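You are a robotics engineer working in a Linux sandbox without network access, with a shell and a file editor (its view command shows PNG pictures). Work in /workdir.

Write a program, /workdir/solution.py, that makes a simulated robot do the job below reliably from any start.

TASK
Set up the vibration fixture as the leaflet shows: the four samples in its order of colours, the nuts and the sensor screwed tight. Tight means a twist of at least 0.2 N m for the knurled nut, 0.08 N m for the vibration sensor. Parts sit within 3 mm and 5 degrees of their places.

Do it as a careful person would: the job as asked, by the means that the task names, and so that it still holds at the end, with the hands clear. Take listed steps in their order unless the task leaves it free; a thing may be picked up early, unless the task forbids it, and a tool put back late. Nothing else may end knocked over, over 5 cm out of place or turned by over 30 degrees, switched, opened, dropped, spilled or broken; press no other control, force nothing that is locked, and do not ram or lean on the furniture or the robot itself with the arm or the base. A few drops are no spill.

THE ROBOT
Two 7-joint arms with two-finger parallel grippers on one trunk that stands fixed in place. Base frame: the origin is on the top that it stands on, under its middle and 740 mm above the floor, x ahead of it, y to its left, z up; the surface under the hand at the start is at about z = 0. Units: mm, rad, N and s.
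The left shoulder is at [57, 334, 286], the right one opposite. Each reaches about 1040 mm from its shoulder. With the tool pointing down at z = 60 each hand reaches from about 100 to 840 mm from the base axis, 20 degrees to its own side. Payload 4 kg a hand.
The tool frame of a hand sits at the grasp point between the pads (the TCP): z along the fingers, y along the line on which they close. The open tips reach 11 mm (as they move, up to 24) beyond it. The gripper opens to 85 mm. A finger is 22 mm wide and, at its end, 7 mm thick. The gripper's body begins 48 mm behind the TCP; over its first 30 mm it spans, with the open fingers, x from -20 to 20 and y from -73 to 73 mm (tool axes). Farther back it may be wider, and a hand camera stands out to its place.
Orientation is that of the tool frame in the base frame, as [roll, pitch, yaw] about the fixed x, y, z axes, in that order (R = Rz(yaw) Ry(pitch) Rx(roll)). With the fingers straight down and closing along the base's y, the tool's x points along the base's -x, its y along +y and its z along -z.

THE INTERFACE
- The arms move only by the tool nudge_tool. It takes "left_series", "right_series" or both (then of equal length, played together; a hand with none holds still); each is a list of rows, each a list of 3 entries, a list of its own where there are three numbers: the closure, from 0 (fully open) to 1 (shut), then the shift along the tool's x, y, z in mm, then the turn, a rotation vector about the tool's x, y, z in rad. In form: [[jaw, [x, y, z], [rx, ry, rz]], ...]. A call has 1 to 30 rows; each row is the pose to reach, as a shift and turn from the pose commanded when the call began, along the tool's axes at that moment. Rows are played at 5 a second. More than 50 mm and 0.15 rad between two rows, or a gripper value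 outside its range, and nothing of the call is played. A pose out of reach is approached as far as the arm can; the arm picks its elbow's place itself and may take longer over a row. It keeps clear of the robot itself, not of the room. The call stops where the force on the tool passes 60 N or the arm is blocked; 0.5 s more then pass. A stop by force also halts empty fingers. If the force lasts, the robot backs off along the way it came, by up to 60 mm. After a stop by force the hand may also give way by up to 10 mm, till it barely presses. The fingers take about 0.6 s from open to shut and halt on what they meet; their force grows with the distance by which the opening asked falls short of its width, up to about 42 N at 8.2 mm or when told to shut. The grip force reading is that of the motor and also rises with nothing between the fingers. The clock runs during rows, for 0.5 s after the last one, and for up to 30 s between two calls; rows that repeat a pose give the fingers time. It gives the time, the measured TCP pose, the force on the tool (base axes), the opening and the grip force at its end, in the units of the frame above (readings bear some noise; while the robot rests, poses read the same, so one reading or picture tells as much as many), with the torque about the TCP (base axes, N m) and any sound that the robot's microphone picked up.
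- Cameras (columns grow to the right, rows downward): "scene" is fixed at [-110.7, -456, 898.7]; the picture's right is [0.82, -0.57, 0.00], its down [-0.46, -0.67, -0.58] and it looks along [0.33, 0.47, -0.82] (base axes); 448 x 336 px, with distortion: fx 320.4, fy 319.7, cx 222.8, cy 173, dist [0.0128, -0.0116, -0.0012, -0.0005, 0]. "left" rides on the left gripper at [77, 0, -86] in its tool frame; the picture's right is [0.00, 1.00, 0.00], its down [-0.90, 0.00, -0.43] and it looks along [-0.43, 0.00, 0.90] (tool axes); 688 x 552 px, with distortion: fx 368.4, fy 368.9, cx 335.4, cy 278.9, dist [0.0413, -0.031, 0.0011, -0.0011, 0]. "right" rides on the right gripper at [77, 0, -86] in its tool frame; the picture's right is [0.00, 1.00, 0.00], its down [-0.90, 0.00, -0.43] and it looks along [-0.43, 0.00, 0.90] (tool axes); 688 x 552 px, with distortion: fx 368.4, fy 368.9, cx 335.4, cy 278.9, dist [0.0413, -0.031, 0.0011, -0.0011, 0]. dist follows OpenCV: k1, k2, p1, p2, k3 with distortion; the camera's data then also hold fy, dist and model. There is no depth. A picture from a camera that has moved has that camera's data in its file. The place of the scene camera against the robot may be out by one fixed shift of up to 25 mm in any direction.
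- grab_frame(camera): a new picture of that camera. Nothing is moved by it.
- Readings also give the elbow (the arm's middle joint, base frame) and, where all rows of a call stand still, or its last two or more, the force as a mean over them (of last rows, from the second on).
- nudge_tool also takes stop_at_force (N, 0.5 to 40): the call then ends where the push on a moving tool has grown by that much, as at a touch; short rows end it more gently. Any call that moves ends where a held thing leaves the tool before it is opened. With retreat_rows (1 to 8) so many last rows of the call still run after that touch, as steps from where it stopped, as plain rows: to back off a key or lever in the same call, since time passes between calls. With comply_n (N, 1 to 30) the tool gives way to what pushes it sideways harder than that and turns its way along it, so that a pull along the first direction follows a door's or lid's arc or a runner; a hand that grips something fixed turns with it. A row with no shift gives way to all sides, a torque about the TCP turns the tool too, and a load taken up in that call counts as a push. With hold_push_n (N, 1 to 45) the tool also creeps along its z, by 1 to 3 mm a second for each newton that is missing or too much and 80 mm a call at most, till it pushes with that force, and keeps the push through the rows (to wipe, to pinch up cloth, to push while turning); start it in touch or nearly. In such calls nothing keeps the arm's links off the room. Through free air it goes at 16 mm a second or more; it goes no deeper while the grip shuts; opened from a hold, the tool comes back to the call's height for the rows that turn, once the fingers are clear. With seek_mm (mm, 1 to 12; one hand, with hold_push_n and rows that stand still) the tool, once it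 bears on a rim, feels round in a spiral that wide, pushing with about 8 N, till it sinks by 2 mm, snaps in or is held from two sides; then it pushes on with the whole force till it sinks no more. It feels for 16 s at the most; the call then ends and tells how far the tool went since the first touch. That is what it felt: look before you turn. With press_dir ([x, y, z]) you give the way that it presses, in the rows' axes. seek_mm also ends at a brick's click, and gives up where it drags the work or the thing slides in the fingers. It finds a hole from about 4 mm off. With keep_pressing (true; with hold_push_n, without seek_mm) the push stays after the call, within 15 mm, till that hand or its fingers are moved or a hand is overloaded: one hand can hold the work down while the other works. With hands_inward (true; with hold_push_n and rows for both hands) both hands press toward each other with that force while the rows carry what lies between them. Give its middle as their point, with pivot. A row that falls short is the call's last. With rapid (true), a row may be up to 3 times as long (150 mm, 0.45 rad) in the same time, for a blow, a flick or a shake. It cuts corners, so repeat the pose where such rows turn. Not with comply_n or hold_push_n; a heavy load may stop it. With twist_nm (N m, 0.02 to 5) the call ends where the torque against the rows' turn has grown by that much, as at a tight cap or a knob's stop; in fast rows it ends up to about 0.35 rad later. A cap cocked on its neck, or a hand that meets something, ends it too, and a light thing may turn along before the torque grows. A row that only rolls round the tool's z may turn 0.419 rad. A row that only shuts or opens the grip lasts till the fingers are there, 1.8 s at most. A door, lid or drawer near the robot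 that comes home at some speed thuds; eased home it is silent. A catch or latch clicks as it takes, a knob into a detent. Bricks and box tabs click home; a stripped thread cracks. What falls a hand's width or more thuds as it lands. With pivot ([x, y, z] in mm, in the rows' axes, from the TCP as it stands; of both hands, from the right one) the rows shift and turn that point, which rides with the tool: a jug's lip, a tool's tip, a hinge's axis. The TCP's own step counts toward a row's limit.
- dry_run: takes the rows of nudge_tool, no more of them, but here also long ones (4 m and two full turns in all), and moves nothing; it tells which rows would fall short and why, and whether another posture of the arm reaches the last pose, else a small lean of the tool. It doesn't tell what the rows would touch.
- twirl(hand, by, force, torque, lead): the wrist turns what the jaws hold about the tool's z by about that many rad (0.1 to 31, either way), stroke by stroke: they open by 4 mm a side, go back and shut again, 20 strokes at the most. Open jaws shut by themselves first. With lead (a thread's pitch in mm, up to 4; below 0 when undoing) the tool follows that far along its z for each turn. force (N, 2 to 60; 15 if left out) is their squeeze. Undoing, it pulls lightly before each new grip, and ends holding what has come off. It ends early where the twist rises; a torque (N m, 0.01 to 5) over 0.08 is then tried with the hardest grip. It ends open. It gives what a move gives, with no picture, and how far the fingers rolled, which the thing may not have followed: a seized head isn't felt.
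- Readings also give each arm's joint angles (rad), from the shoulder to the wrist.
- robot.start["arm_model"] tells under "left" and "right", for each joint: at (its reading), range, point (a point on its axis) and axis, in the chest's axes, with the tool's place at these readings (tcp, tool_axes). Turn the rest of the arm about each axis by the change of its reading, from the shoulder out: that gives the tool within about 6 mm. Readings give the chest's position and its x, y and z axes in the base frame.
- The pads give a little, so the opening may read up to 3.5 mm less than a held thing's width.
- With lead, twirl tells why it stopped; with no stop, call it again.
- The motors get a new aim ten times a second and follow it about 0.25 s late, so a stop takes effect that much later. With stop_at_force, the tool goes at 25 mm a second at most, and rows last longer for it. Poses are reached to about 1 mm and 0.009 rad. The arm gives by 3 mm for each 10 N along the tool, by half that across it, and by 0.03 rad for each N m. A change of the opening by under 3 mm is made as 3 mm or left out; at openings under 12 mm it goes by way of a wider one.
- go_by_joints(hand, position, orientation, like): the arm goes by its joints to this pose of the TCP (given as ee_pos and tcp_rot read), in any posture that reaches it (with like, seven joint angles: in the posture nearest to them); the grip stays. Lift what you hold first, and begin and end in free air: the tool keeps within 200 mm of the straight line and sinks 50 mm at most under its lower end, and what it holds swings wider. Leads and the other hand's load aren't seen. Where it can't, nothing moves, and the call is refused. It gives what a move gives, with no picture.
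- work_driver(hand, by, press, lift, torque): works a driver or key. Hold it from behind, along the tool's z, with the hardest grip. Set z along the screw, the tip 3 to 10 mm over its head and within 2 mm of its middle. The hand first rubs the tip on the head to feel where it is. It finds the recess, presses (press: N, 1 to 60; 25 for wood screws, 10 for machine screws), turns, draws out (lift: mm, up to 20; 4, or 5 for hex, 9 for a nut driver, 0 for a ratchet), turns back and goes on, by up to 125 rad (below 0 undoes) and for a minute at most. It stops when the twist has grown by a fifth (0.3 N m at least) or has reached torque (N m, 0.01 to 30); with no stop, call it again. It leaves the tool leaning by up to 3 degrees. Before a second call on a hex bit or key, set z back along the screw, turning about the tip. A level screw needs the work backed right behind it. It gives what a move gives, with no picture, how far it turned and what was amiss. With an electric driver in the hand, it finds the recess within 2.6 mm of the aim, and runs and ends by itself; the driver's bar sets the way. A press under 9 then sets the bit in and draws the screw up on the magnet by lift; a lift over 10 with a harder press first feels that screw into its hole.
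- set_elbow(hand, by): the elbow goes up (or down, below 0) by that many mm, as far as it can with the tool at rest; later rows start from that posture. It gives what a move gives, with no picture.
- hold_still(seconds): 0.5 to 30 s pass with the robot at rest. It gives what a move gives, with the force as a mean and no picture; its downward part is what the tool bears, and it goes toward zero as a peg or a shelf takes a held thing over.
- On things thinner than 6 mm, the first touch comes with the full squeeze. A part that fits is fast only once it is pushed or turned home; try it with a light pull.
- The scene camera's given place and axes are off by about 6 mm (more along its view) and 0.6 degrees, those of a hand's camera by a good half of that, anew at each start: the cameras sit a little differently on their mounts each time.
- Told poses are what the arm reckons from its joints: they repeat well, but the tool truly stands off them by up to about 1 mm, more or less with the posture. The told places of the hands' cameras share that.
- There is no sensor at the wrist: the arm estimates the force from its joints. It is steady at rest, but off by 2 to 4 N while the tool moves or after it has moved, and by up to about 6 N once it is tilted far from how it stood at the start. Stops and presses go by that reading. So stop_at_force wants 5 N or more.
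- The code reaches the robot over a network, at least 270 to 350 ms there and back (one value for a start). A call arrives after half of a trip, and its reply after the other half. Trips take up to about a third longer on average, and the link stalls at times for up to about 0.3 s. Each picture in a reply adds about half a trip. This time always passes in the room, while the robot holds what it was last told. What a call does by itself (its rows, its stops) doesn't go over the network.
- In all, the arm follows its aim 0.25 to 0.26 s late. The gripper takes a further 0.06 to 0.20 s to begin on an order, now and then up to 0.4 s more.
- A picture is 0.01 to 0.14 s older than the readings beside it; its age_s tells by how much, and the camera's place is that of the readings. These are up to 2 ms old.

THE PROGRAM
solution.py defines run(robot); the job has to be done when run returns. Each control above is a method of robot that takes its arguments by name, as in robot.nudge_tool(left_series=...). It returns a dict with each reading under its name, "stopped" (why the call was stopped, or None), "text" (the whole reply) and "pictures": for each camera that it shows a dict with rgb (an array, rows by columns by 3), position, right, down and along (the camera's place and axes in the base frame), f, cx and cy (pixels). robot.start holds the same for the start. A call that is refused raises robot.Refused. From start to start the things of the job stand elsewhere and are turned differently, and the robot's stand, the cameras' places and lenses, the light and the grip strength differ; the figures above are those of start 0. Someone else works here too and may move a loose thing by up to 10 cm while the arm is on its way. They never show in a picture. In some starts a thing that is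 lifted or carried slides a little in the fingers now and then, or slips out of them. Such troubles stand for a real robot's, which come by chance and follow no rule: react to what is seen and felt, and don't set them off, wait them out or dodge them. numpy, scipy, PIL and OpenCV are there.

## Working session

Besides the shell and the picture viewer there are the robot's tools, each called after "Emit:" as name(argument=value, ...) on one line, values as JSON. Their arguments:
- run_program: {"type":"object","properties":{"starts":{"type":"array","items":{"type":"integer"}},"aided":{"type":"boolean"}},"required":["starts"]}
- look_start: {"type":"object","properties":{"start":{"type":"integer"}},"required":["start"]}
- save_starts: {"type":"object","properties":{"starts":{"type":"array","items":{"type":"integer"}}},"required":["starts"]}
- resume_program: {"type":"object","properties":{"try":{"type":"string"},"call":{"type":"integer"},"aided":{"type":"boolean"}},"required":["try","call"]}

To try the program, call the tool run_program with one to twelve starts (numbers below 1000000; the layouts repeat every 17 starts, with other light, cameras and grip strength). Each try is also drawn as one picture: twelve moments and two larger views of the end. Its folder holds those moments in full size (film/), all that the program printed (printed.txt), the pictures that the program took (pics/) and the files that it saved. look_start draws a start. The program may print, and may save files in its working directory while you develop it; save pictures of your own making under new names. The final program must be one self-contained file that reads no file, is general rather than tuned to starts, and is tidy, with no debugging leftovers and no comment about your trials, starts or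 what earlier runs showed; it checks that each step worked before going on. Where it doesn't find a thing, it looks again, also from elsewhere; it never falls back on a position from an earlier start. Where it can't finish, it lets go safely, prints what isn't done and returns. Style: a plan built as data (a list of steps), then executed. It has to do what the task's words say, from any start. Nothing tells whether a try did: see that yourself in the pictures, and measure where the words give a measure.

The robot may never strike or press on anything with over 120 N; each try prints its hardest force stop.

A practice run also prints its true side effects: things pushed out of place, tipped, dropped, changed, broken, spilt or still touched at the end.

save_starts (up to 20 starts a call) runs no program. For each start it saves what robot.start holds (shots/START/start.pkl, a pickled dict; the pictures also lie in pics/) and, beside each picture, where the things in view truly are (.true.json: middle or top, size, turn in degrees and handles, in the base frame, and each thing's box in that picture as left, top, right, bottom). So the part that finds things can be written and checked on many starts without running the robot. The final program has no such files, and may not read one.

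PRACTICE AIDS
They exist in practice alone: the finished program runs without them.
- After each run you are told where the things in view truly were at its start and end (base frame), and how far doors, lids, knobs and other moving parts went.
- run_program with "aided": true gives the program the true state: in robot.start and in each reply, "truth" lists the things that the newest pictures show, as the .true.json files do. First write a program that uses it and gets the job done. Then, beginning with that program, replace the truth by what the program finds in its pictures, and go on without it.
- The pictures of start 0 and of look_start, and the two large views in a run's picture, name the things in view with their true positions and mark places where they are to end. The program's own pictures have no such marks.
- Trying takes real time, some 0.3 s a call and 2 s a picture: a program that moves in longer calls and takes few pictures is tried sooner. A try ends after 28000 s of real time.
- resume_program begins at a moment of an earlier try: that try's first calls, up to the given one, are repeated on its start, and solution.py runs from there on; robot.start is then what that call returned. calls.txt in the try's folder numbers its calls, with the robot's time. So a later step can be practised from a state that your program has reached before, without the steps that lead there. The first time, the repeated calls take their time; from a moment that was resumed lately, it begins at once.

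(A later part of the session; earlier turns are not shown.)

```bash
cd /workdir; cat dev/src/e_arm.py dev/src/f_parts.py
```

```text
# ---------------------------------------------------------------------------------------------
# Moving the arms
# ---------------------------------------------------------------------------------------------

SIGHT_LINE = np.array((-np.sin(0.28), 0, np.cos(0.28)))
HIGH = 410.0


class Arm:
    """One arm with its gripper and camera."""

    def __init__(self, cell, side):
        self.cell, self.side = cell, side
        self.closure = 0.0
        self.mount, self.table_colour, self.tool_from_camera = np.eye(4), None, []
        self.load = self.grip = self.hold = None
        self.aim = self.tool
        self.rest = shift(290, 720 * SIDE[side], HIGH) @ pointing_down(2.0 * SIDE[side])

    def read(self, name):
        return np.array(self.cell.reading[f"{self.side}_{name}"])

    @property
    def tool(self):
        return frame(self.read("ee_pos"), Rotation.from_euler("xyz", self.read("tcp_rot")).as_rotvec())

    @property
    def opening(self):
        return float(self.read("grip_width"))

    @property
    def other(self):
        return self.cell.arms["right" if self.side == "left" else "left"]

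    def links(self, at_rest=False):
        """The moving links as obstacles: as they stand, or as they would at rest."""
        tool = self.rest if at_rest else self.tool
        elbow = postures(self.side, tool[None])[1][0, len(SWIVELS) // 2] if at_rest else self.read("elbow")
        wrist, palm, tips = apply(tool, [(0, 0, -WRIST_TO_TCP), (0, 0, -120), (0, 0, -50)])
        return [rod(shoulder(self.side), elbow, 55), rod(elbow, wrist, 50), rod(wrist, palm, 50), rod(palm, tips, 90)]

    def robot_around(self, at_rest=True):
        """The parts of the robot that this arm's hand has to keep clear of."""
        return MAST + column("left") + column("right") + self.other.links(at_rest)

    def postures(self, tools, at_rest=True):
        robot = MAST[2:] + column(self.other.side) + self.other.links(at_rest)
        return rated_postures(self.side, tools, robot, self.cell.walls())

    def strain(self, tools):
        return self.postures(tools)[0].min(1)

    def balls(self):
        """The hand and what it holds, as balls in the tool frame."""
        centres, radii = hand_balls(min(self.opening, FULL_OPENING))
        if self.load is None:
            return centres, radii
        points = apply(self.hold, self.load.shape.skin)
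        return np.vstack((centres, points)), np.r_[radii, np.full(len(points), 3.0)]

    # Rows

    def rows(self, poses):
        relative = inv(self.aim) @ poses
        rows, previous = [], np.zeros(3)
        for offset, turn in zip(origin(relative), turn_of(relative)):
            other_way = turn * (1 - 2 * PI / max(norm(turn), 1e-9))
            previous = min(turn, other_way, key=lambda choice: norm(choice - previous))
            rows.append([self.closure, offset.tolist(), previous.tolist()])
        return {f"{self.side}_series": rows}

    def reaches(self, poses):
        picked = np.unique(np.linspace(len(poses) - 1, 0, 30).round().astype(int))
        return "would fall short" not in self.cell.call("dry_run", **self.rows(poses[picked]))["text"]

    def play(self, poses, **options):
        """Plays the poses and tells whether a touch or a twist that was asked for has ended them.
        Rows count from the commanded pose, `aim`."""
        for first in range(0, len(poses), 22):
            piece = poses[first:first + 22]
            reply = self.cell.call("nudge_tool", **self.rows(piece), **options)
            stopped, miss = reply["stopped"] or "", gap(piece[-1], self.tool)[0]
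            self.aim = self.tool if stopped or miss > 3 else piece[-1]
            if "asked" in stopped:
                return True
            if stopped:
                raise Trouble(f"the {self.side} arm {stopped}")
            if miss > 3 and "out of reach" in reply["text"]:
                raise NoWay(f"the {self.side} arm fell short")
        return False

    def line(self, *goals, step=30.0, **options):
        return self.play(glide(self.aim, *goals, step=step), **options)

    def skill(self, control, **arguments):
        reply = self.cell.call(control, hand=self.side, **arguments)
        self.aim = self.tool
        return reply

    def set_opening(self, opening):
        self.closure = float(np.clip(1 - opening / FULL_OPENING, 0, 1))
        self.cell.call("nudge_tool", **self.rows(np.array([self.aim] * 2)))

    # Postures

    @property
    def flipped(self):
        """Whether the shoulder has turned over, which leaves the upper arm little room to roll."""
        return abs(self.read("joint angles")[2]) > 1.9

    def ease_elbow(self):
        """Raises the elbow if it has sunk to one side without need."""
        (strain,), _ = self.postures(self.tool[None], at_rest=False)
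        joints, elbow = (values[0, strain.argmin()] for values in postures(self.side, self.tool[None])[:2])
        sunk, rolled = elbow[2] - self.read("elbow")[2], abs(joints[2] - self.read("joint angles")[2])
        if np.isfinite(strain.min()) and not self.flipped and (sunk > 30 or sunk > 0 and rolled > 0.7):
            with suppress(Trouble):
                self.skill("set_elbow", by=float(sunk + 5))

    def rolls(self, tools):
        """The last joint's angle for each of these poses, with the elbow on top."""
        return postures(self.side, tools)[0][:, len(SWIVELS) // 2, 6]

    def roll_to(self, tools):
        return np.abs(self.rolls(tools) - self.rolls(self.tool[None]))

    # Routes

    def route_choices(self, goal):
        """Lists of stations to the goal: direct, over the top or by the usual detours, and then by random ones."""
        start = station(self.tool)
        short = station(goal, start[3])
        ends = [short, short - (0, 0, 0, np.copysign(2 * PI, short[3] - start[3]), 0, 0)]
        top = max(start[2], short[2])
        heights = [top] + [height for height in (150, 200, 270, 350, HIGH) if height > top + 20]
        detours = ((250, 0), (380, 0), (430, 250), (430, -250), (540, 330 * SIDE[self.side]))

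        def over(end, height, detour=None):
            rise, fall = np.r_[start[:2], height, start[3:]], np.r_[end[:2], height, end[3:]]
            middle = [] if detour is None else [np.r_[detour, height, (start[3:] + end[3:]) / 2]]
            return [start, rise, *middle, fall, end]

        yield ([[start, end] for end in ends] + [over(end, height) for end in ends for height in heights]
               + [over(end, height, detour) for end in ends for height in heights[:4] for detour in detours])
        for spread in (1, 1, 2, 2, 3, 3):
            choices = []
            for end in ends * 20:
                shares = np.sort(RANDOM.random((2, 1)), axis=0)
                scatter = RANDOM.normal(0, spread, (2, 6)) * (70, 70, 50, 0.3, 0.12, 0.12) + (30, 0, 60, 0, 0, 0)
                choices.append([start, *(start + shares * (end - start) + scatter), end])
            yield choices

    def routes(self, goal):
        """Clear ways to the goal, the easiest first."""
        centres, radii = self.balls()
        things = self.cell.obstacles() + self.robot_around(at_rest=False)
        ends = apply(np.array([self.tool, goal]), centres)
        room_wanted = min(20.0, clearance(ends, radii, things).min() - 2)
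        height_wanted = min(60.0, (ends[..., 2] - radii).min() - 2)

        def rating(stations, poses):
            strain = strain_along(*self.postures(poses, at_rest=False), self.read("joint angles")[6])
            balls = apply(through(stations, 15.0), centres)
            clear = (strain < 5000 and (balls[..., 2] - radii).min() >= height_wanted
                     and clearance(balls, radii, things).min() >= room_wanted)
            return len(poses) + 2 * (strain % 1000) + 30 * (strain // 1000) if clear else np.inf

        for choices in self.route_choices(goal):
            ways = [through(stations, 30.0 if self.load else 45.0) for stations in choices]
            ratings, rated, given = np.array([len(poses) for poses in ways], float), set(), 0
            while given < 4 and np.isfinite(ratings.min()):
                index = ratings.argmin()
                if index in rated:
                    ratings[index], given = np.inf, given + 1
                    yield ways[index]
                else:
                    ratings[index] = rating(choices[index], ways[index])
                    rated.add(index)

    def follow_route(self, goal, *onward):
        self.ease_elbow()
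        for poses in itertools.islice(self.routes(goal), 8):
            if self.reaches(np.concatenate((poses, glide(goal, *onward))) if onward else poses):
                with suppress(NoWay):
                    self.play(poses)
                    self.ease_elbow()
                    return True
                break
        return False

    def start_afresh(self):
        """Goes high up before the shoulder, and there by the joints into the arm's usual posture."""
        for x, y in ((380, 290), (430, 150), (330, 420)):
            gates = shift(x, y * SIDE[self.side], HIGH) @ round_about(12) @ pointing_down()
            if any(self.follow_route(gate) for gate in gates[np.argsort(self.roll_to(gates) + abs(self.rolls(gates)))[:2]]):
                goal = shift(470, 230 * SIDE[self.side], HIGH + 20) @ pointing_down(1.7 * SIDE[self.side])
                with suppress(Trouble):
                    return self.skill("go_by_joints", position=origin(goal).tolist(),
                                      orientation=Rotation.from_matrix(goal[:3, :3]).as_euler("xyz").tolist(),
                                      like=postures(self.side, goal[None])[0][0, len(SWIVELS) // 2].tolist())

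    def travel(self, goal, *onward):
        """Brings the tool to the goal, in a posture from which it reaches the onward poses too."""
        if goal is not self.rest:
            self.other.park()
            self.cell.working = self
        if not self.flipped and self.follow_route(goal, *onward) and not self.flipped:
            return
        self.start_afresh()
        if not self.follow_route(goal, *onward):
            raise NoWay(f"the {self.side} hand finds no way to {origin(goal).round()}")

    def rise(self, height):
        """Straight up, as far as the arm can; gently at first, in case the hand is caught."""
        with suppress(NoWay):
            if origin(self.tool)[2] < min(height, 125) and self.line(shift(z=14) @ self.aim, step=5.0, stop_at_force=15):
                raise Trouble(f"the {self.side} hand is caught")
            if origin(self.tool)[2] < height:
                self.line(shift(z=height - origin(self.aim)[2]) @ self.aim, step=20.0)

    @property
    def parked(self):
        return gap(self.tool, self.rest)[0] < 20

    def park(self):
        if not self.parked:
            self.travel(self.rest)

    # Looking

    def view_choices(self, point, distance, along):
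        """Tool poses from which the camera sees the point, best along the given line, and their costs."""
        turns = np.array([pointing_down(yaw, pitch, roll) for yaw in np.arange(12) * PI / 6
                          for pitch in (-0.55, -0.28, 0, 0.3, 0.6) for roll in (-0.4, 0, 0.4)])
        sight = turns[:, :3, :3] @ SIGHT_LINE
        eyes = point - distance * sight
        tools = frame(eyes - turns[:, :3, :3] @ CAMERA_AT) @ turns
        centres, radii = self.balls()
        balls = apply(tools, centres)
        around = self.robot_around()
        cost = self.strain(tools) + 6 * (1 - sight @ along) + 3 * (1 + turns[:, 2, 2])
        cost += 0.3 * self.roll_to(tools)
        for corner in ((0, 0, 0), (25, 25, 0), (25, -25, 0), (-25, 25, 0), (-25, -25, 0)):
            cost += 2.0 * hidden(point + corner + (0, 0, 5), eyes, around + self.cell.screens())
        cost[clearance(balls, radii, around + self.cell.obstacles()) < 20] = np.inf
        cost[(balls[..., 2] - radii).min(1) < 45] = np.inf
        return tools, cost

    def look(self):
        """Takes a picture. The camera's told place is steadier than the tool's, so the tool's is taken from it."""
        picture = self.cell.call("grab_frame", camera=self.side)["pictures"][self.side]
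        self.tool_from_camera.append(inv(told_camera(picture)) @ self.tool)
        self.aim = told_camera(picture) @ mean_pose(np.array(self.tool_from_camera))
        return View(picture, self, self.aim, self.opening, self.robot_around(at_rest=False) + self.links()[:2])


# ---------------------------------------------------------------------------------------------
# The parts
# ---------------------------------------------------------------------------------------------

@dataclass(eq=False)
class Grip:
    hold: np.ndarray            # the part's pose in the tool frame
    width: float
    cost: float
    fits: bool                  # the other grips serve only to turn the part or bring it to a better place


@dataclass(eq=False)
class Part:
    name: str
    shape: Shape
    look: str                   # the material that gives it away
    rests: list                 # the ways in which it can lie on the table, the usual one first
    likes: np.ndarray           # the turns that leave it the same
    grips: list
    seen_as: Shape = None       # its shape together with what it stands in
    pose: np.ndarray = None     # None while it is lost or in a hand
    last_seen: np.ndarray = None
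    doubtful: bool = False
    handled: bool = False       # if so, it may have come to lie in any way
    fitted: bool = False
    failed: list = field(default_factory=list)      # the tool poses in which it could not be taken

    def __post_init__(self):
        self.seen_as = self.seen_as or self.shape

    def boxes(self):
        return placed(self.pose, self.seen_as.boxes)

    def lose(self):
        self.pose, self.last_seen, self.fitted = None, origin(self.pose), False

    def turns(self, rest):
        """Turns about the vertical, close enough to find the part, till it looks the same again."""
        upright = sum((rest @ like @ inv(rest))[2, 2] > 0.99 for like in self.likes)
        radius = norm(self.shape.corners @ rest[:2, :3].T, axis=1).max()
        return np.arange(0, 2 * PI / upright, min(10 / radius, 0.5))


def lying(shape, *turns):
    return [shift(z=-apply(turn, shape.corners)[:, 2].min()) @ turn for turn in turns]


def both(first, second):
    return (first[:, None] @ second).reshape(-1, 4, 4)


def from_above(width, floor, pitches, at=0.0, turn=np.eye(4), cost=0.0, fits=False, roll=0.0):
    """Grips across y on the part, turned so, with the finger tips at x = `at` and down to z = `floor`."""
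    tips = [about(x=roll) @ shift(at + 5 * np.sin(pitch), 0, floor + 11 * abs(np.sin(pitch))) @ pointing_down(0, pitch)
            for pitch in pitches]
    return [Grip(shift(z=tip_reach(width)) @ inv(tip) @ turn, width, cost + pitch ** 2 + 3 * abs(roll), fits)
            for tip, pitch in zip(tips, pitches)]


ASIDE = about(z=PI / 2)
SLANTS = (-0.8, -0.55, -0.3, 0.3, 0.55, 0.8)


def beam_grips(floor):
    """With the hand leaning a little, its camera sees the hole at the near end."""
    return (from_above(22, floor, [-0.25], fits=True) + from_above(22, floor, [-0.45], cost=1, fits=True)
            + from_above(22, floor, (-0.7, 0, 0.3, 0.6))
            + [grip for at in (-42, 42) for grip in from_above(22, floor, (-0.4, 0, 0.4), at, cost=2)])


def saddle():
    rests = lying(SADDLE, about(), about(x=PI / 2), about(x=PI))
    return Part("saddle", SADDLE, "black", rests, round_about(2), beam_grips(-7))


def bar():
    rests = lying(BAR, about(), about(x=PI / 2))
    return Part("bar", BAR, "gold", rests, both(round_about(2), round_about(2, (1, 0, 0))), beam_grips(-4))


def sample(colour):
    shape = sample_shape(colour)
    grips = from_above(27, -6.5, (-0.25, 0, 0.25), fits=True) + from_above(27, -10, (-0.8, -0.5, 0.5, 0.8))
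    for end, roll in itertools.product((1, -1), (0, -0.4, 0.4)):
        grips += from_above(18, -6, (-0.3 * end, 0, 0.4 * end), 32 * end, cost=2, roll=roll)
        grips += from_above(18, -8, (-0.6 * end, -0.9 * end), 42 * end, cost=2, roll=roll)
    return Part(f"{colour} sample", shape, colour, lying(shape, about()),
                both(round_about(2), round_about(8, (1, 0, 0))), grips)


def nut():
    grips = from_above(25.8, -4, [0], fits=True) + from_above(25.8, -5.5, SLANTS)
    grips += from_above(25.8, -5, (-0.8, 0, 0.8), turn=about(x=PI), cost=1)
    return Part("nut", NUT, "steel", lying(NUT, about(), about(x=PI), LENGTHWISE), round_about(24), grips)


def block():
    steep = (*SLANTS, -1.0, -1.15)
    grips = (from_above(24, -4, (-0.25, 0), fits=True) + from_above(46, -5, (-0.25, 0), turn=ASIDE, cost=1, fits=True)
             + from_above(24, -7.5, steep) + from_above(46, -7.5, steep, turn=ASIDE))
    return Part("block", BLOCK, "blue", lying(BLOCK, about(), about(x=PI / 2), LENGTHWISE), round_about(2), grips)


def sensor():
    """It is stood up in a slanted grip from the connector's end, and screwed on in a grip along its axis."""
    grips = from_above(18, -3, [0], fits=True)
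    for camera_side in round_about(2):
        for lean in (0.6, PI / 4, PI / 2 - 0.6):
            height = 11 * np.sin(lean) - 7.7
            tips = shift(-height / np.tan(lean), 0, height) @ pointing_down(0, -lean) @ camera_side
            grips.append(Grip(shift(z=tip_reach(18)) @ inv(tips) @ LENGTHWISE, 18, 0.0, False))
        turn = camera_side @ shift(-8.5) @ LENGTHWISE
        grips += from_above(18, -6, (-0.3, 0, 0.3), turn=turn)
        grips += from_above(32.5, -7, (0, *SLANTS), turn=camera_side @ ASIDE @ shift(-3.25) @ LENGTHWISE, cost=2)
        grips += from_above(22, -7, SLANTS, turn=camera_side @ shift(3) @ LENGTHWISE, cost=3)
    return Part("sensor", SENSOR, "steel", lying(SENSOR, LENGTHWISE, about()), round_about(6), grips)


def tag():
    grips = from_above(3, 2, (-0.25, 0), fits=True) + from_above(3, -2, (-0.8, -0.5, 0.3, 0.6), cost=1, fits=True)
    return Part("tag", TAG, "yellow", [shift(z=30.5), *lying(TAG, about(x=PI / 2))], round_about(2), grips, TAG_IN_HOLDER)


def all_parts():
    """In the order in which they are told apart: the plainest to see first."""
    return [*map(sample, ("red", "green", "blue")), bar(), bar(), saddle(), saddle(), sample("white"), block(), tag(),
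            nut(), nut(), nut(), nut(), sensor()]
```

```bash
cd /workdir; cat dev/src/g_cell.py
```

```text
# ---------------------------------------------------------------------------------------------
# The workplace, as far as it is known
# ---------------------------------------------------------------------------------------------

# In the plate's frame: the table's free top and the partitions round it.
TABLE_AREA = np.array(((-400, -600), (400, 600)))
PARTITIONS = [box((398, -620, -20), (460, 620, 330)), box((135, -900, -20), (185, -598, 330)),
              box((-600, -1500, -20), (460, -650, 300))]
UNSEEN = box((-400, -900, 0), (1200, 900, 345))


class Cell:
    """The robot with what it has seen of the plate, the leaflet and the parts."""

    def __init__(self, robot):
        self.robot, self.reading = robot, robot.start
        self.arms = {side: Arm(self, side) for side in SIDE}
        self.plate = self.leaflet = self.holder = None
        self.parts = all_parts()
        self.working = None

    def call(self, control, **arguments):
        try:
            reply = getattr(self.robot, control)(**arguments)
        except self.robot.Refused as refusal:
            raise Trouble(f"{control} was refused: {refusal}") from refusal
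        if "left_ee_pos" in reply:
            self.reading = reply
        return reply

    def walls(self):
        boxes = [] if self.plate is None else placed(self.plate, PARTITIONS)
        return boxes + ([] if self.leaflet is None else placed(self.leaflet, LEAFLET_STAND))

    def screens(self):
        """The fixed things that may hide a part from the camera."""
        return self.walls() + ([] if self.plate is None else placed(self.plate, PLATE.boxes))

    def part_boxes(self, but=()):
        boxes = [one for part in self.parts if part not in but and part.pose is not None for one in part.boxes()]
        return boxes + ([] if self.holder is None else placed(self.holder, HOLDER.boxes))

    def obstacles(self, but=()):
        return self.screens() + self.part_boxes(but) + [UNSEEN] * (self.leaflet is None)

    def on_table(self, points, margin=0.0):
        local = apply(inv(self.plate), points)[..., :2]
        return ((local > TABLE_AREA[0] + margin) & (local < TABLE_AREA[1] - margin)).all(-1)

    def table_points(self):
        (front, right), (back, left) = TABLE_AREA
        points = apply(self.plate, np.mgrid[front + 30:back:40, right + 30:left:40, -8:-7].reshape(3, -1).T)
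        solid = self.screens() + MAST[:1] + column("left") + column("right")
        return points[clearance(points[:, None], 10.0, solid) > 0]

    def view_of(self, point, distance, arms=None, unlike=(), along=(0, 0, -1)):
        """A picture of the point, by the hand that gets it most easily, from a side not used in `unlike`."""
        choices = []
        for arm in arms or self.arms.values():
            tools, cost = arm.view_choices(point, distance, along)
            for view in unlike:
                if view.arm is arm and norm(view.eye - point) < 2 * distance:
                    cost += 3 * np.exp(-norm(turn_of(inv(view.tool) @ tools), axis=1) ** 2)
            cost += 1.0 * (arm is not self.working)
            choices += [(cost[index], arm, tools[index]) for index in np.argsort(cost)[:3] if np.isfinite(cost[index])]
        for _, arm, tool in sorted(choices, key=lambda choice: choice[0]):
            with suppress(NoWay):
                arm.travel(tool)
                return arm.look()
        raise NoWay(f"no hand gets a view of {np.round(point)}")

    # Finding the bearings

    def find_plate(self):
        views = []
        for x, y in ((280, 0), (260, -130), (280, 130), (380, 0), (200, 0), (280, 0)):
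            view = self.view_of(np.array((x, y, 0.0)), 520, unlike=views)
            views.append(view)
            sight = view.sight(PLATE_TOP)
            for point in patches(view, sight, "grey", PLATE_TOP, 110):
                if 100 < point[0] < 520 and abs(point[1]) < 350:
                    score, pose = best_match(view, sight, PLATE, shift(z=PLATE_TOP), point, np.arange(-6, 7) / 5, 90)
                    pose, support = fit_edges([view], PLATE, pose, (5, 5, 0, 0, 0, 0.04))
                    if score > 0.7 and support > 0.5:
                        self.plate = pose
                        return views
        raise Trouble("the plate is nowhere to be seen")

    def find_leaflet(self, views):
        for _ in range(5):
            pose, score = leaflet_behind(views[-1], self.plate)
            if score > 0.7:
                self.leaflet = fit_edges(views[-1:], LEAFLET, pose, (4, 6, 0, 0, 0, 0.02))[0]
                return
            views.append(self.view_of(apply(self.plate, [(180, 80, 0)])[0], 520, unlike=views))
        raise Trouble("the leaflet is nowhere to be seen")

    def calibrate_camera(self, arm):
        views, sightings = [], []
        for distance, aside in ((300, 60), (300, -60), (220, 0), (220, 30), (280, -30), (240, 0), (300, 0), (220, 0)):
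            view = self.view_of(apply(self.plate, [(-25, aside, 0)])[0], distance, [arm], views)
            views.append(view)
            points, pixels = plate_dots(view, fit_edges([view], PLATE, self.plate, (3, 3, 2, 0, 0, 0.015))[0])
            if len(points) >= 10:
                sightings.append((view, points, pixels))
            if len(sightings) >= 5:
                arm.mount, self.plate, error = calibrate(sightings, self.plate)
                if error < 0.4:
                    return views
        raise Trouble(f"the {arm.side} camera could not be calibrated")

    def read_leaflet(self, views):
        """The order of the colours, from the leaflet's view from above."""
        for _ in range(5):
            panel = apply(self.leaflet @ LEANING, [(0, PANEL_AT[0], PANEL_AT[1] - 10)])[0]
            views.append(self.view_of(panel, 270, unlike=views[-1:], along=self.leaflet[:3, :3] @ (0.7, 0, -0.7)))
            self.leaflet = fit_edges(views, LEAFLET, self.leaflet, (3, 4, 0, 0, 0, 0.015))[0]
            order = colour_order(views[-1], self.leaflet)
            if order:
                return order
        raise Trouble("the order of the colours can't be read from the leaflet")

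    # Finding the parts

    def lost(self):
        held = [arm.load for arm in self.arms.values()]
        return [part for part in self.parts if part.pose is None and part not in held]

    def scan(self, points, distance, views):
        """Adds views, each of the place where most of the points are still unseen, till all are seen."""
        weights = np.ones(len(points))
        nearness = np.exp(-norm(points[:, None] - points, axis=2) ** 2 / (0.35 * distance) ** 2)

        def tick_off(view):
            close = norm(points - view.eye, axis=1) < 1.35 * distance
            weights[close & view.shows(points, self.screens(), border=25)] *= 0.05

        for view in views:
            tick_off(view)
        while (weights > 0.3).any():
            index = np.argmax(nearness @ np.where(weights > 0.3, weights, 0) * (weights > 0.3))
            with suppress(NoWay):
                views.append(self.view_of(points[index], distance, unlike=views))
                tick_off(views[-1])
            weights[norm(points - points[index], axis=1) < 60] *= 0.25

    def evidence(self, views, part, pose):
        """Fits the part to the nearest views that show it. Gives how sure the find is, and the pose."""
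        shape, screens = part.seen_as, self.screens() + self.part_boxes(but=[part])
        skin = apply(pose, shape.skin)
        views = [view for view in views if view.shows(skin, screens).mean() > 0.5]
        views = sorted(views, key=lambda view: norm(view.eye - origin(pose)))[:3]
        if not views:
            return 0.0, pose
        distances = np.array([norm(view.eye - origin(pose)) for view in views])
        turn = 3 / shape.radius * (len(part.turns(pose)) > 1)
        pose, support = fit_edges(views, shape, pose, (3, 3, 0, 0, 0, turn), about(z=heading(pose))[:3, :3], screens)
        scores = [match(view, view.sight(origin(pose)[2], screens), shape, pose, 2, 0.5)[0] for view in views]
        return (np.average(scores, weights=distances ** -4) + support) / 2 * (support > 0.35), pose

    def finds(self, views, sights, part):
        """The places where the views seem to show such a part, with how sure each is."""
        shape, found = part.seen_as, []
        for rest in part.rests[:None if part.handled else 1]:
            taken = []
            for view, sight in zip(views, sights):
                for point in patches(view, sight, part.look, origin(rest)[2], 22):
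                    if self.on_table(point[None], 5)[0] and clearance(point[None], 0.0, taken) > 4:
                        score, pose = best_match(view, sight, shape, rest, point, part.turns(rest), 0.9 * shape.radius)
                        sure, pose = self.evidence(views, part, pose) if score > 0.45 else (0.0, pose)
                        if sure > 0.55:
                            found.append((sure, part.name, pose))
                        if sure > 0.75:
                            taken += placed(pose, shape.boxes)
        return found

    def spot(self, views):
        """Looks for the lost parts in these views. The steel ones look alike, so they vie for the places."""
        for _, group in itertools.groupby(self.lost(), key=lambda part: part.look == "steel" or part.name):
            group = list(group)
            sights = [view.sight(10, self.screens() + self.part_boxes()) for view in views]
            kinds = {part.name: part for part in sorted(group, key=lambda part: part.handled)}
            finds = [find for part in kinds.values() for find in self.finds(views, sights, part)]
            for sure, name, pose in sorted(finds, key=lambda find: -find[0]):
                part = next((part for part in group if part.name == name and part.pose is None), None)
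                if part and clearance(apply(pose, part.shape.skin), 0.0, self.part_boxes()) > -3:
                    part.pose, part.doubtful = pose, sure < 0.72

    def search(self, points, distance, views):
        """Looks over these points for the lost parts, and from close by at what it is in doubt about."""
        self.scan(points, distance, views)
        self.spot(views)
        visited = []
        for _ in range(4):
            doubted = [part for part in self.parts if part.pose is not None and part.doubtful
                       and all(norm(origin(part.pose) - point) > 20 for point in visited)]
            for part in doubted:
                visited.append(origin(part.pose))
                with suppress(NoWay):
                    views.append(self.view_of(origin(part.pose), 130 + 1.4 * max(part.shape.radius, 50)))
            if not doubted:
                break
            for part in doubted:
                part.pose = None
            self.spot(views)
        for part in self.parts:
            part.doubtful = False

    def search_nearby(self, views=()):
        """Looks for the parts that have gone from their places, round where they were."""
        places = [part.last_seen for part in self.lost() if part.last_seen is not None]
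        if places:
            points = self.table_points()
            self.search(points[norm(points[:, None] - places, axis=2).min(1) < 135], 330, list(views))
        for part in self.parts:
            part.last_seen = None

    def at_hand(self, name):
        """The loose parts of this kind. If none is known, the table is searched for them."""
        for distance in (440, 320, None):
            parts = [part for part in self.parts if part.name == name and not part.fitted and part.pose is not None]
            if parts:
                return parts
            if distance:
                self.search(self.table_points(), distance, [])
        raise Trouble(f"no {name} is to be found")

    def review(self, view, target):
        """Takes the target's pose afresh from a close view, and looks whether its neighbours are still there."""
        for part in self.parts:
            if part is target or part.pose is None or part.fitted or gap(part.pose, target.pose)[0] > 220:
                continue
            screens = self.screens() + self.part_boxes(but=[part])
            if view.shows(apply(part.pose, part.seen_as.skin), screens).mean() > 0.8:
                if match(view, view.sight(origin(part.pose)[2], screens), part.seen_as, part.pose, 10)[0] < 0.2:
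                    part.lose()
        sight = view.sight(origin(target.pose)[2], self.screens() + self.part_boxes(but=[target]))
        rest = moved_to(target.pose, origin(target.pose) * (0, 0, 1))
        slid = best_match(view, sight, target.seen_as, rest, origin(target.pose), target.turns(rest), 12)[1]
        sure, pose = max((self.evidence([view], target, pose) for pose in (target.pose, slid)), key=lambda one: one[0])
        if sure > (0.55 if norm(origin(pose) - origin(target.pose)) < 5 else 0.7):
            target.pose = pose
        else:
            target.lose()
```

```bash
cd /workdir; cat dev/src/h_handling.py
```

```text
# ---------------------------------------------------------------------------------------------
# Choosing grips
# ---------------------------------------------------------------------------------------------

Reach = namedtuple("Reach", "cost like opening")
Reach.__doc__ = "How an arm gets at a part in some grip: the turn of the part that it counts on, and how wide it opens."
Move = namedtuple("Move", "cost arm grip stop", defaults=(np.inf, None, None, None))
Move.__doc__ = "A way to take a part, with the pose to put it down in if it can't go to its seat at once."
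REGRIP_COST = 6.0


def way_out(tool):
    """From a part on the table: straight up, then back along the fingers."""
    return [tool, shift(z=20) @ tool, shift(z=20) @ tool @ shift(z=-45)]


def reaches(arm, part, pose, grips, way, things, margins):
    """The best Reach for each of the grips in which the arm can follow its way from the part at this pose."""
    things, found = things + arm.robot_around(), {}
    open_centres, open_radii = hand_balls(FULL_OPENING)
    for grip in grips:
        tools = pose @ part.likes @ inv(grip.hold)
        hands = [hand_balls(grip.width + margin) for margin in margins]
        usable = (tools[:, 2, 2] < -0.38) & ((apply(tools, hands[-1][0])[..., 2] - hands[-1][1]).min(1) > 1)
        if not usable.any():
            continue
        likes, tools = part.likes[usable], tools[usable]
        ways = np.stack(way(tools), 1)
        cost = grip.cost + 0.15 * arm.roll_to(tools) + arm.strain(ways.reshape(-1, 4, 4)).reshape(len(tools), -1).max(1)
        for tool in part.failed:
            near = inv(tool) @ tools
            cost += 4 * ((norm(origin(near), axis=1) < 20) & (norm(turn_of(near), axis=1) < 0.3))
        dense = np.concatenate((ways, (ways[:, 1:] + ways[:, :-1]) / 2), 1)
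        when_open = clearance(apply(ways[:, -1], open_centres), open_radii, things, 12.0) - 3
        for extra, (margin, (centres, radii)) in enumerate(zip(margins, hands)):
            balls = apply(dense, centres)
            room = np.minimum(clearance(balls, radii, things, 9.0).min(1), when_open)
            clear = (room > 1.5) & ((balls[..., 2] - radii).min((1, 2)) > 1)
            total = np.where(clear, cost + extra + 3 * (1 - room / 9) ** 2, np.inf)
            if total.min() < (found[grip].cost if grip in found else np.inf):
                found[grip] = Reach(total.min(), likes[total.argmin()], grip.width + margin)
    return found


def on_table(arm, part, pose, grips):
    return reaches(arm, part, pose, grips, way_out, arm.cell.obstacles(but=[part]), (15, 8))


def at_seat(arm, part, seat):
    """The grips that fit a part are made to pass close by the samples, so these are left out of account."""
    samples = [other for other in arm.cell.parts if other.fitted and "sample" in other.name]
    return reaches(arm, part, arm.cell.plate @ seat.pose, [grip for grip in part.grips if grip.fits], seat.way,
                   arm.cell.obstacles(but=[part, *samples]), (5,))


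def cheapest(starts, ends):
    """The best Move between two places, from the arms' reaches at each."""
    return min((Move(starts[arm][grip].cost + ends[arm][grip].cost + 0.7 * (arm is not arm.cell.working), arm, grip)
                for arm in starts for grip in starts[arm] if grip in ends[arm]), key=lambda move: move.cost, default=Move())


def free_poses(cell, part, rests):
    """For one open place on the table after another, the ways in which the part could lie there."""
    points, things = cell.table_points(), cell.obstacles(but=[part]) + MAST + column("left") + column("right")
    room = clearance(points[:, None], 0.0, things, 200.0)
    cost = norm(points - origin(cell.plate), axis=1) - 4 * room.clip(max=110) + 2 * (190 - points[:, 0]).clip(0)
    cost[(room < 40) | ~cell.on_table(points, part.shape.radius + 60)] = np.inf
    while np.isfinite(cost.min()):
        spot = points[cost.argmin()]
        poses = [shift(*spot[:2]) @ about(z=yaw) @ rest for rest in rests
                 for yaw in part.turns(rest)[::1 + len(part.turns(rest)) // 7]]
        yield [pose for pose in poses if clearance(apply(pose, part.shape.skin), 0.0, things) > 15]
        cost[norm(points - spot, axis=1) < 90] = np.inf


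def by_stops(cell, part, starts, ends):
    """The first Move of the best way to the seat on which the part is put down and taken anew, up to three times."""
    grips = {arm: {*sorted(found, key=lambda grip: found[grip].cost)[:4], *ends[arm],
                   *(grip for grip in part.grips if grip.cost < 1 or part.handled and grip.cost < 2)}
             for arm, found in starts.items()}
    rests = [rest for rest in part.rests if origin(rest)[2] < 30]
    poses, stops, best = [], [], Move()
    for count, more in enumerate(itertools.islice(free_poses(cell, part, rests), 12), 1):
        poses += more
        stops += [{arm: on_table(arm, part, pose, grips[arm]) for arm in starts} for pose in more]
        onward = np.array([cheapest(stop, ends).cost for stop in stops])
        hops = np.array([[cheapest(stop, other).cost for other in stops] for stop in stops]) + REGRIP_COST
        for _ in range(2 * bool(stops)):
            onward = np.minimum(onward, (hops + onward).min(1))
        for pose, stop, rest_of_way in zip(poses, stops, onward):
            move = cheapest(starts, stop)
            if move.cost + REGRIP_COST + rest_of_way < best.cost:
                best = move._replace(cost=move.cost + REGRIP_COST + rest_of_way, stop=pose)
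        if count >= 2 and best.cost < 5 * count:
            break
    return best


def next_move(cell, seat):
    """The part to take for this seat, and how."""
    options = []
    for part in cell.at_hand(seat.kind):
        starts = {arm: on_table(arm, part, part.pose, part.grips) for arm in cell.arms.values()}
        ends = {arm: at_seat(arm, part, seat) for arm in starts}
        if any(starts.values()) and any(ends.values()):
            options.append((cheapest(starts, ends), part, starts, ends))
    for move, part, starts, ends in sorted(options, key=lambda option: option[0].cost):
        if move.cost > REGRIP_COST + 5:
            move = min(move, by_stops(cell, part, starts, ends), key=lambda move: move.cost)
        if move.arm:
            return part, move
    raise NoWay(f"no hand can get at the {seat.kind}")


# ---------------------------------------------------------------------------------------------
# Taking parts and putting them down
# ---------------------------------------------------------------------------------------------

TOUCH = 7.0


def holds(arm, grip):
    return -4.5 < arm.opening - grip.width < 2.5


def look_at_load(arm):
    """Finds how the held part sits in the fingers now, and gives the view. One picture tells the distance poorly,
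    so the part is taken either to have kept its height or to have slid straight down."""
    if not holds(arm, arm.grip):
        raise Trouble(f"the {arm.load.name} does not sit in the fingers")
    view = arm.look()
    axes, known = about(z=station(view.tool)[3])[:3, :3], view.tool @ arm.hold
    fitted = partial(fit_edges, [view], arm.load.shape, axes=axes)
    pose, support = fitted(known, (1.0, 0.5, 0.1, 0.004, 0.02, 0.008))
    slips = [(0, 0), *itertools.product((4, 9), (0, -0.1, 0.1))][:None if support < 0.65 else 1]
    slid, slid_support = max((fitted(moved_to(frame(turn=pitch * axes[:, 1]) @ known, origin(known) - (0, 0, drop)),
                                     (0.2, 0.5, 2.5, 0.004, 0.04, 0.008)) for drop, pitch in slips),
                             key=lambda one: one[1])
    if origin(slid)[2] < origin(known)[2] - 1.5 and slid_support > support - 0.04:
        pose, support = fitted(slid, (1.0, 0.5, 0.1, 0.004, 0.02, 0.008))
    if support < 0.4:
        raise Trouble(f"the {arm.load.name} can't be made out in the fingers")
    arm.hold = inv(view.tool) @ pose
    return view


def approach(arm, part, grip):
    """Brings the hand over the part and makes sure of its pose. Gives the grip's pose and the opening for it."""
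    cell = arm.cell
    for _ in range(3):
        reach = on_table(arm, part, part.pose, [grip]).get(grip)
        if reach is None:
            raise Trouble(f"the {part.name} can't be taken as planned")
        low, above, hover = way_out(part.pose @ reach.like @ inv(grip.hold))
        try:
            arm.travel(hover, above, low)
        except NoWay:
            part.failed.append(low)
            raise
        view, known = arm.look(), cell.lost()
        cell.review(view, part)
        if cell.lost() != known:
            cell.search_nearby([view])
        if part.pose is None:
            break
        tool = min(part.pose @ part.likes @ inv(grip.hold), key=lambda tool: gap(tool, low)[1])
        if gap(tool, low)[0] > 15:
            break
        if gap(tool, low)[1] < 0.3 and gap(arm.tool, hover)[0] < 5:
            return tool, reach.opening
    raise Trouble(f"the {part.name} is no longer where it was")


def take(arm, part, grip):
    tool, opening = approach(arm, part, grip)
    low, above, hover = way_out(tool)
    arm.set_opening(opening)
    blocked = arm.line(hover, above, low, step=5.0, stop_at_force=TOUCH + 3)
    view = arm.look()
    pose, support = fit_edges([view], part.seen_as, part.pose, (1.5, 1.5, 0.2, 0, 0, 0.015))
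    offset = origin(inv(view.tool) @ pose) - origin(grip.hold)
    if not blocked and support > 0.45 and norm(offset) < 5:
        arm.set_opening(0)
    if arm.closure < 1 or not holds(arm, grip):
        arm.set_opening(opening)
        part.failed.append(low)
        part.lose()
        raise Trouble(f"the {part.name} was not between the fingers as it should be")
    if part.seen_as is not part.shape:
        arm.cell.holder, part.seen_as = part.pose, part.shape
    arm.load, arm.grip, arm.hold = part, grip, shift(*offset * (1, 0, 1)) @ grip.hold
    part.pose, part.handled, part.failed = None, True, []
    arm.line(above, hover, step=12.0)
    look_at_load(arm)


def let_go(arm, opening):
    part, arm.load = arm.load, None
    part.pose = arm.tool @ arm.hold
    arm.set_opening(opening)


def back_off(arm):
    """Takes the hand away from whatever it is at, and opens it."""
    if origin(arm.tool)[2] < 125:
        if arm.opening > FULL_OPENING * (1 - arm.closure) + 1.5:
            arm.set_opening(arm.opening + 6)
        _, above, hover = way_out(arm.aim)
        with suppress(NoWay):
            if arm.line(above, step=5.0, stop_at_force=15):
                raise Trouble(f"the {arm.side} hand is caught")
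            arm.line(hover, step=12.0)
    if arm.closure:
        arm.set_opening(FULL_OPENING)


def put_down(arm, pose):
    part, grip = arm.load, arm.grip
    reach = on_table(arm, part, pose, [grip]).get(grip)
    if reach is None:
        raise NoWay(f"the {part.name} can't be put down as planned")
    arm.travel(*way_out(pose @ reach.like @ inv(arm.hold))[::-1])
    with suppress(Trouble):
        look_at_load(arm)
    low, above, hover = way_out(pose @ reach.like @ inv(arm.hold))
    arm.line(hover, above, shift(z=-2) @ low, step=5.0, stop_at_force=TOUCH)
    let_go(arm, reach.opening)
    part.pose = pose
    back_off(arm)


def put_aside(arm):
    """Puts the held part down on the first open place where that can be done."""
    part = arm.load
    for rests in (part.rests[:1], part.rests[1:]):
        for poses in itertools.islice(free_poses(arm.cell, part, [rest for rest in rests if origin(rest)[2] < 30]), 8):
            found = [(reach.cost, pose) for pose in poses for reach in on_table(arm, part, pose, [arm.grip]).values()]
            if found:
                with suppress(NoWay):
                    return put_down(arm, min(found, key=lambda one: one[0])[1])
    raise NoWay(f"there is no place to put the {part.name} down")


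def fetch(cell, seat):
    """Gets a part for the seat into a hand, in a grip in which it can be fitted. Gives the arm."""
    for _ in range(4):
        if any(part.last_seen is not None for part in cell.lost()):
            cell.search_nearby()
        part, move = next_move(cell, seat)
        take(move.arm, part, move.grip)
        if move.stop is None:
            return move.arm
        put_down(move.arm, move.stop)
    raise Trouble(f"the {seat.kind} does not come into a good grip")


def recover(cell):
    """After a mishap: leaves the hands empty, open and clear."""
    for arm in cell.arms.values():
        if arm.load is not None:
            arm.set_opening(0)
            if arm.opening < 1.5:
                arm.load.last_seen, arm.load = origin(arm.tool @ arm.hold), None
            else:
                arm.rise(130)
                put_aside(arm)
        if arm is cell.working:
            back_off(arm)
```

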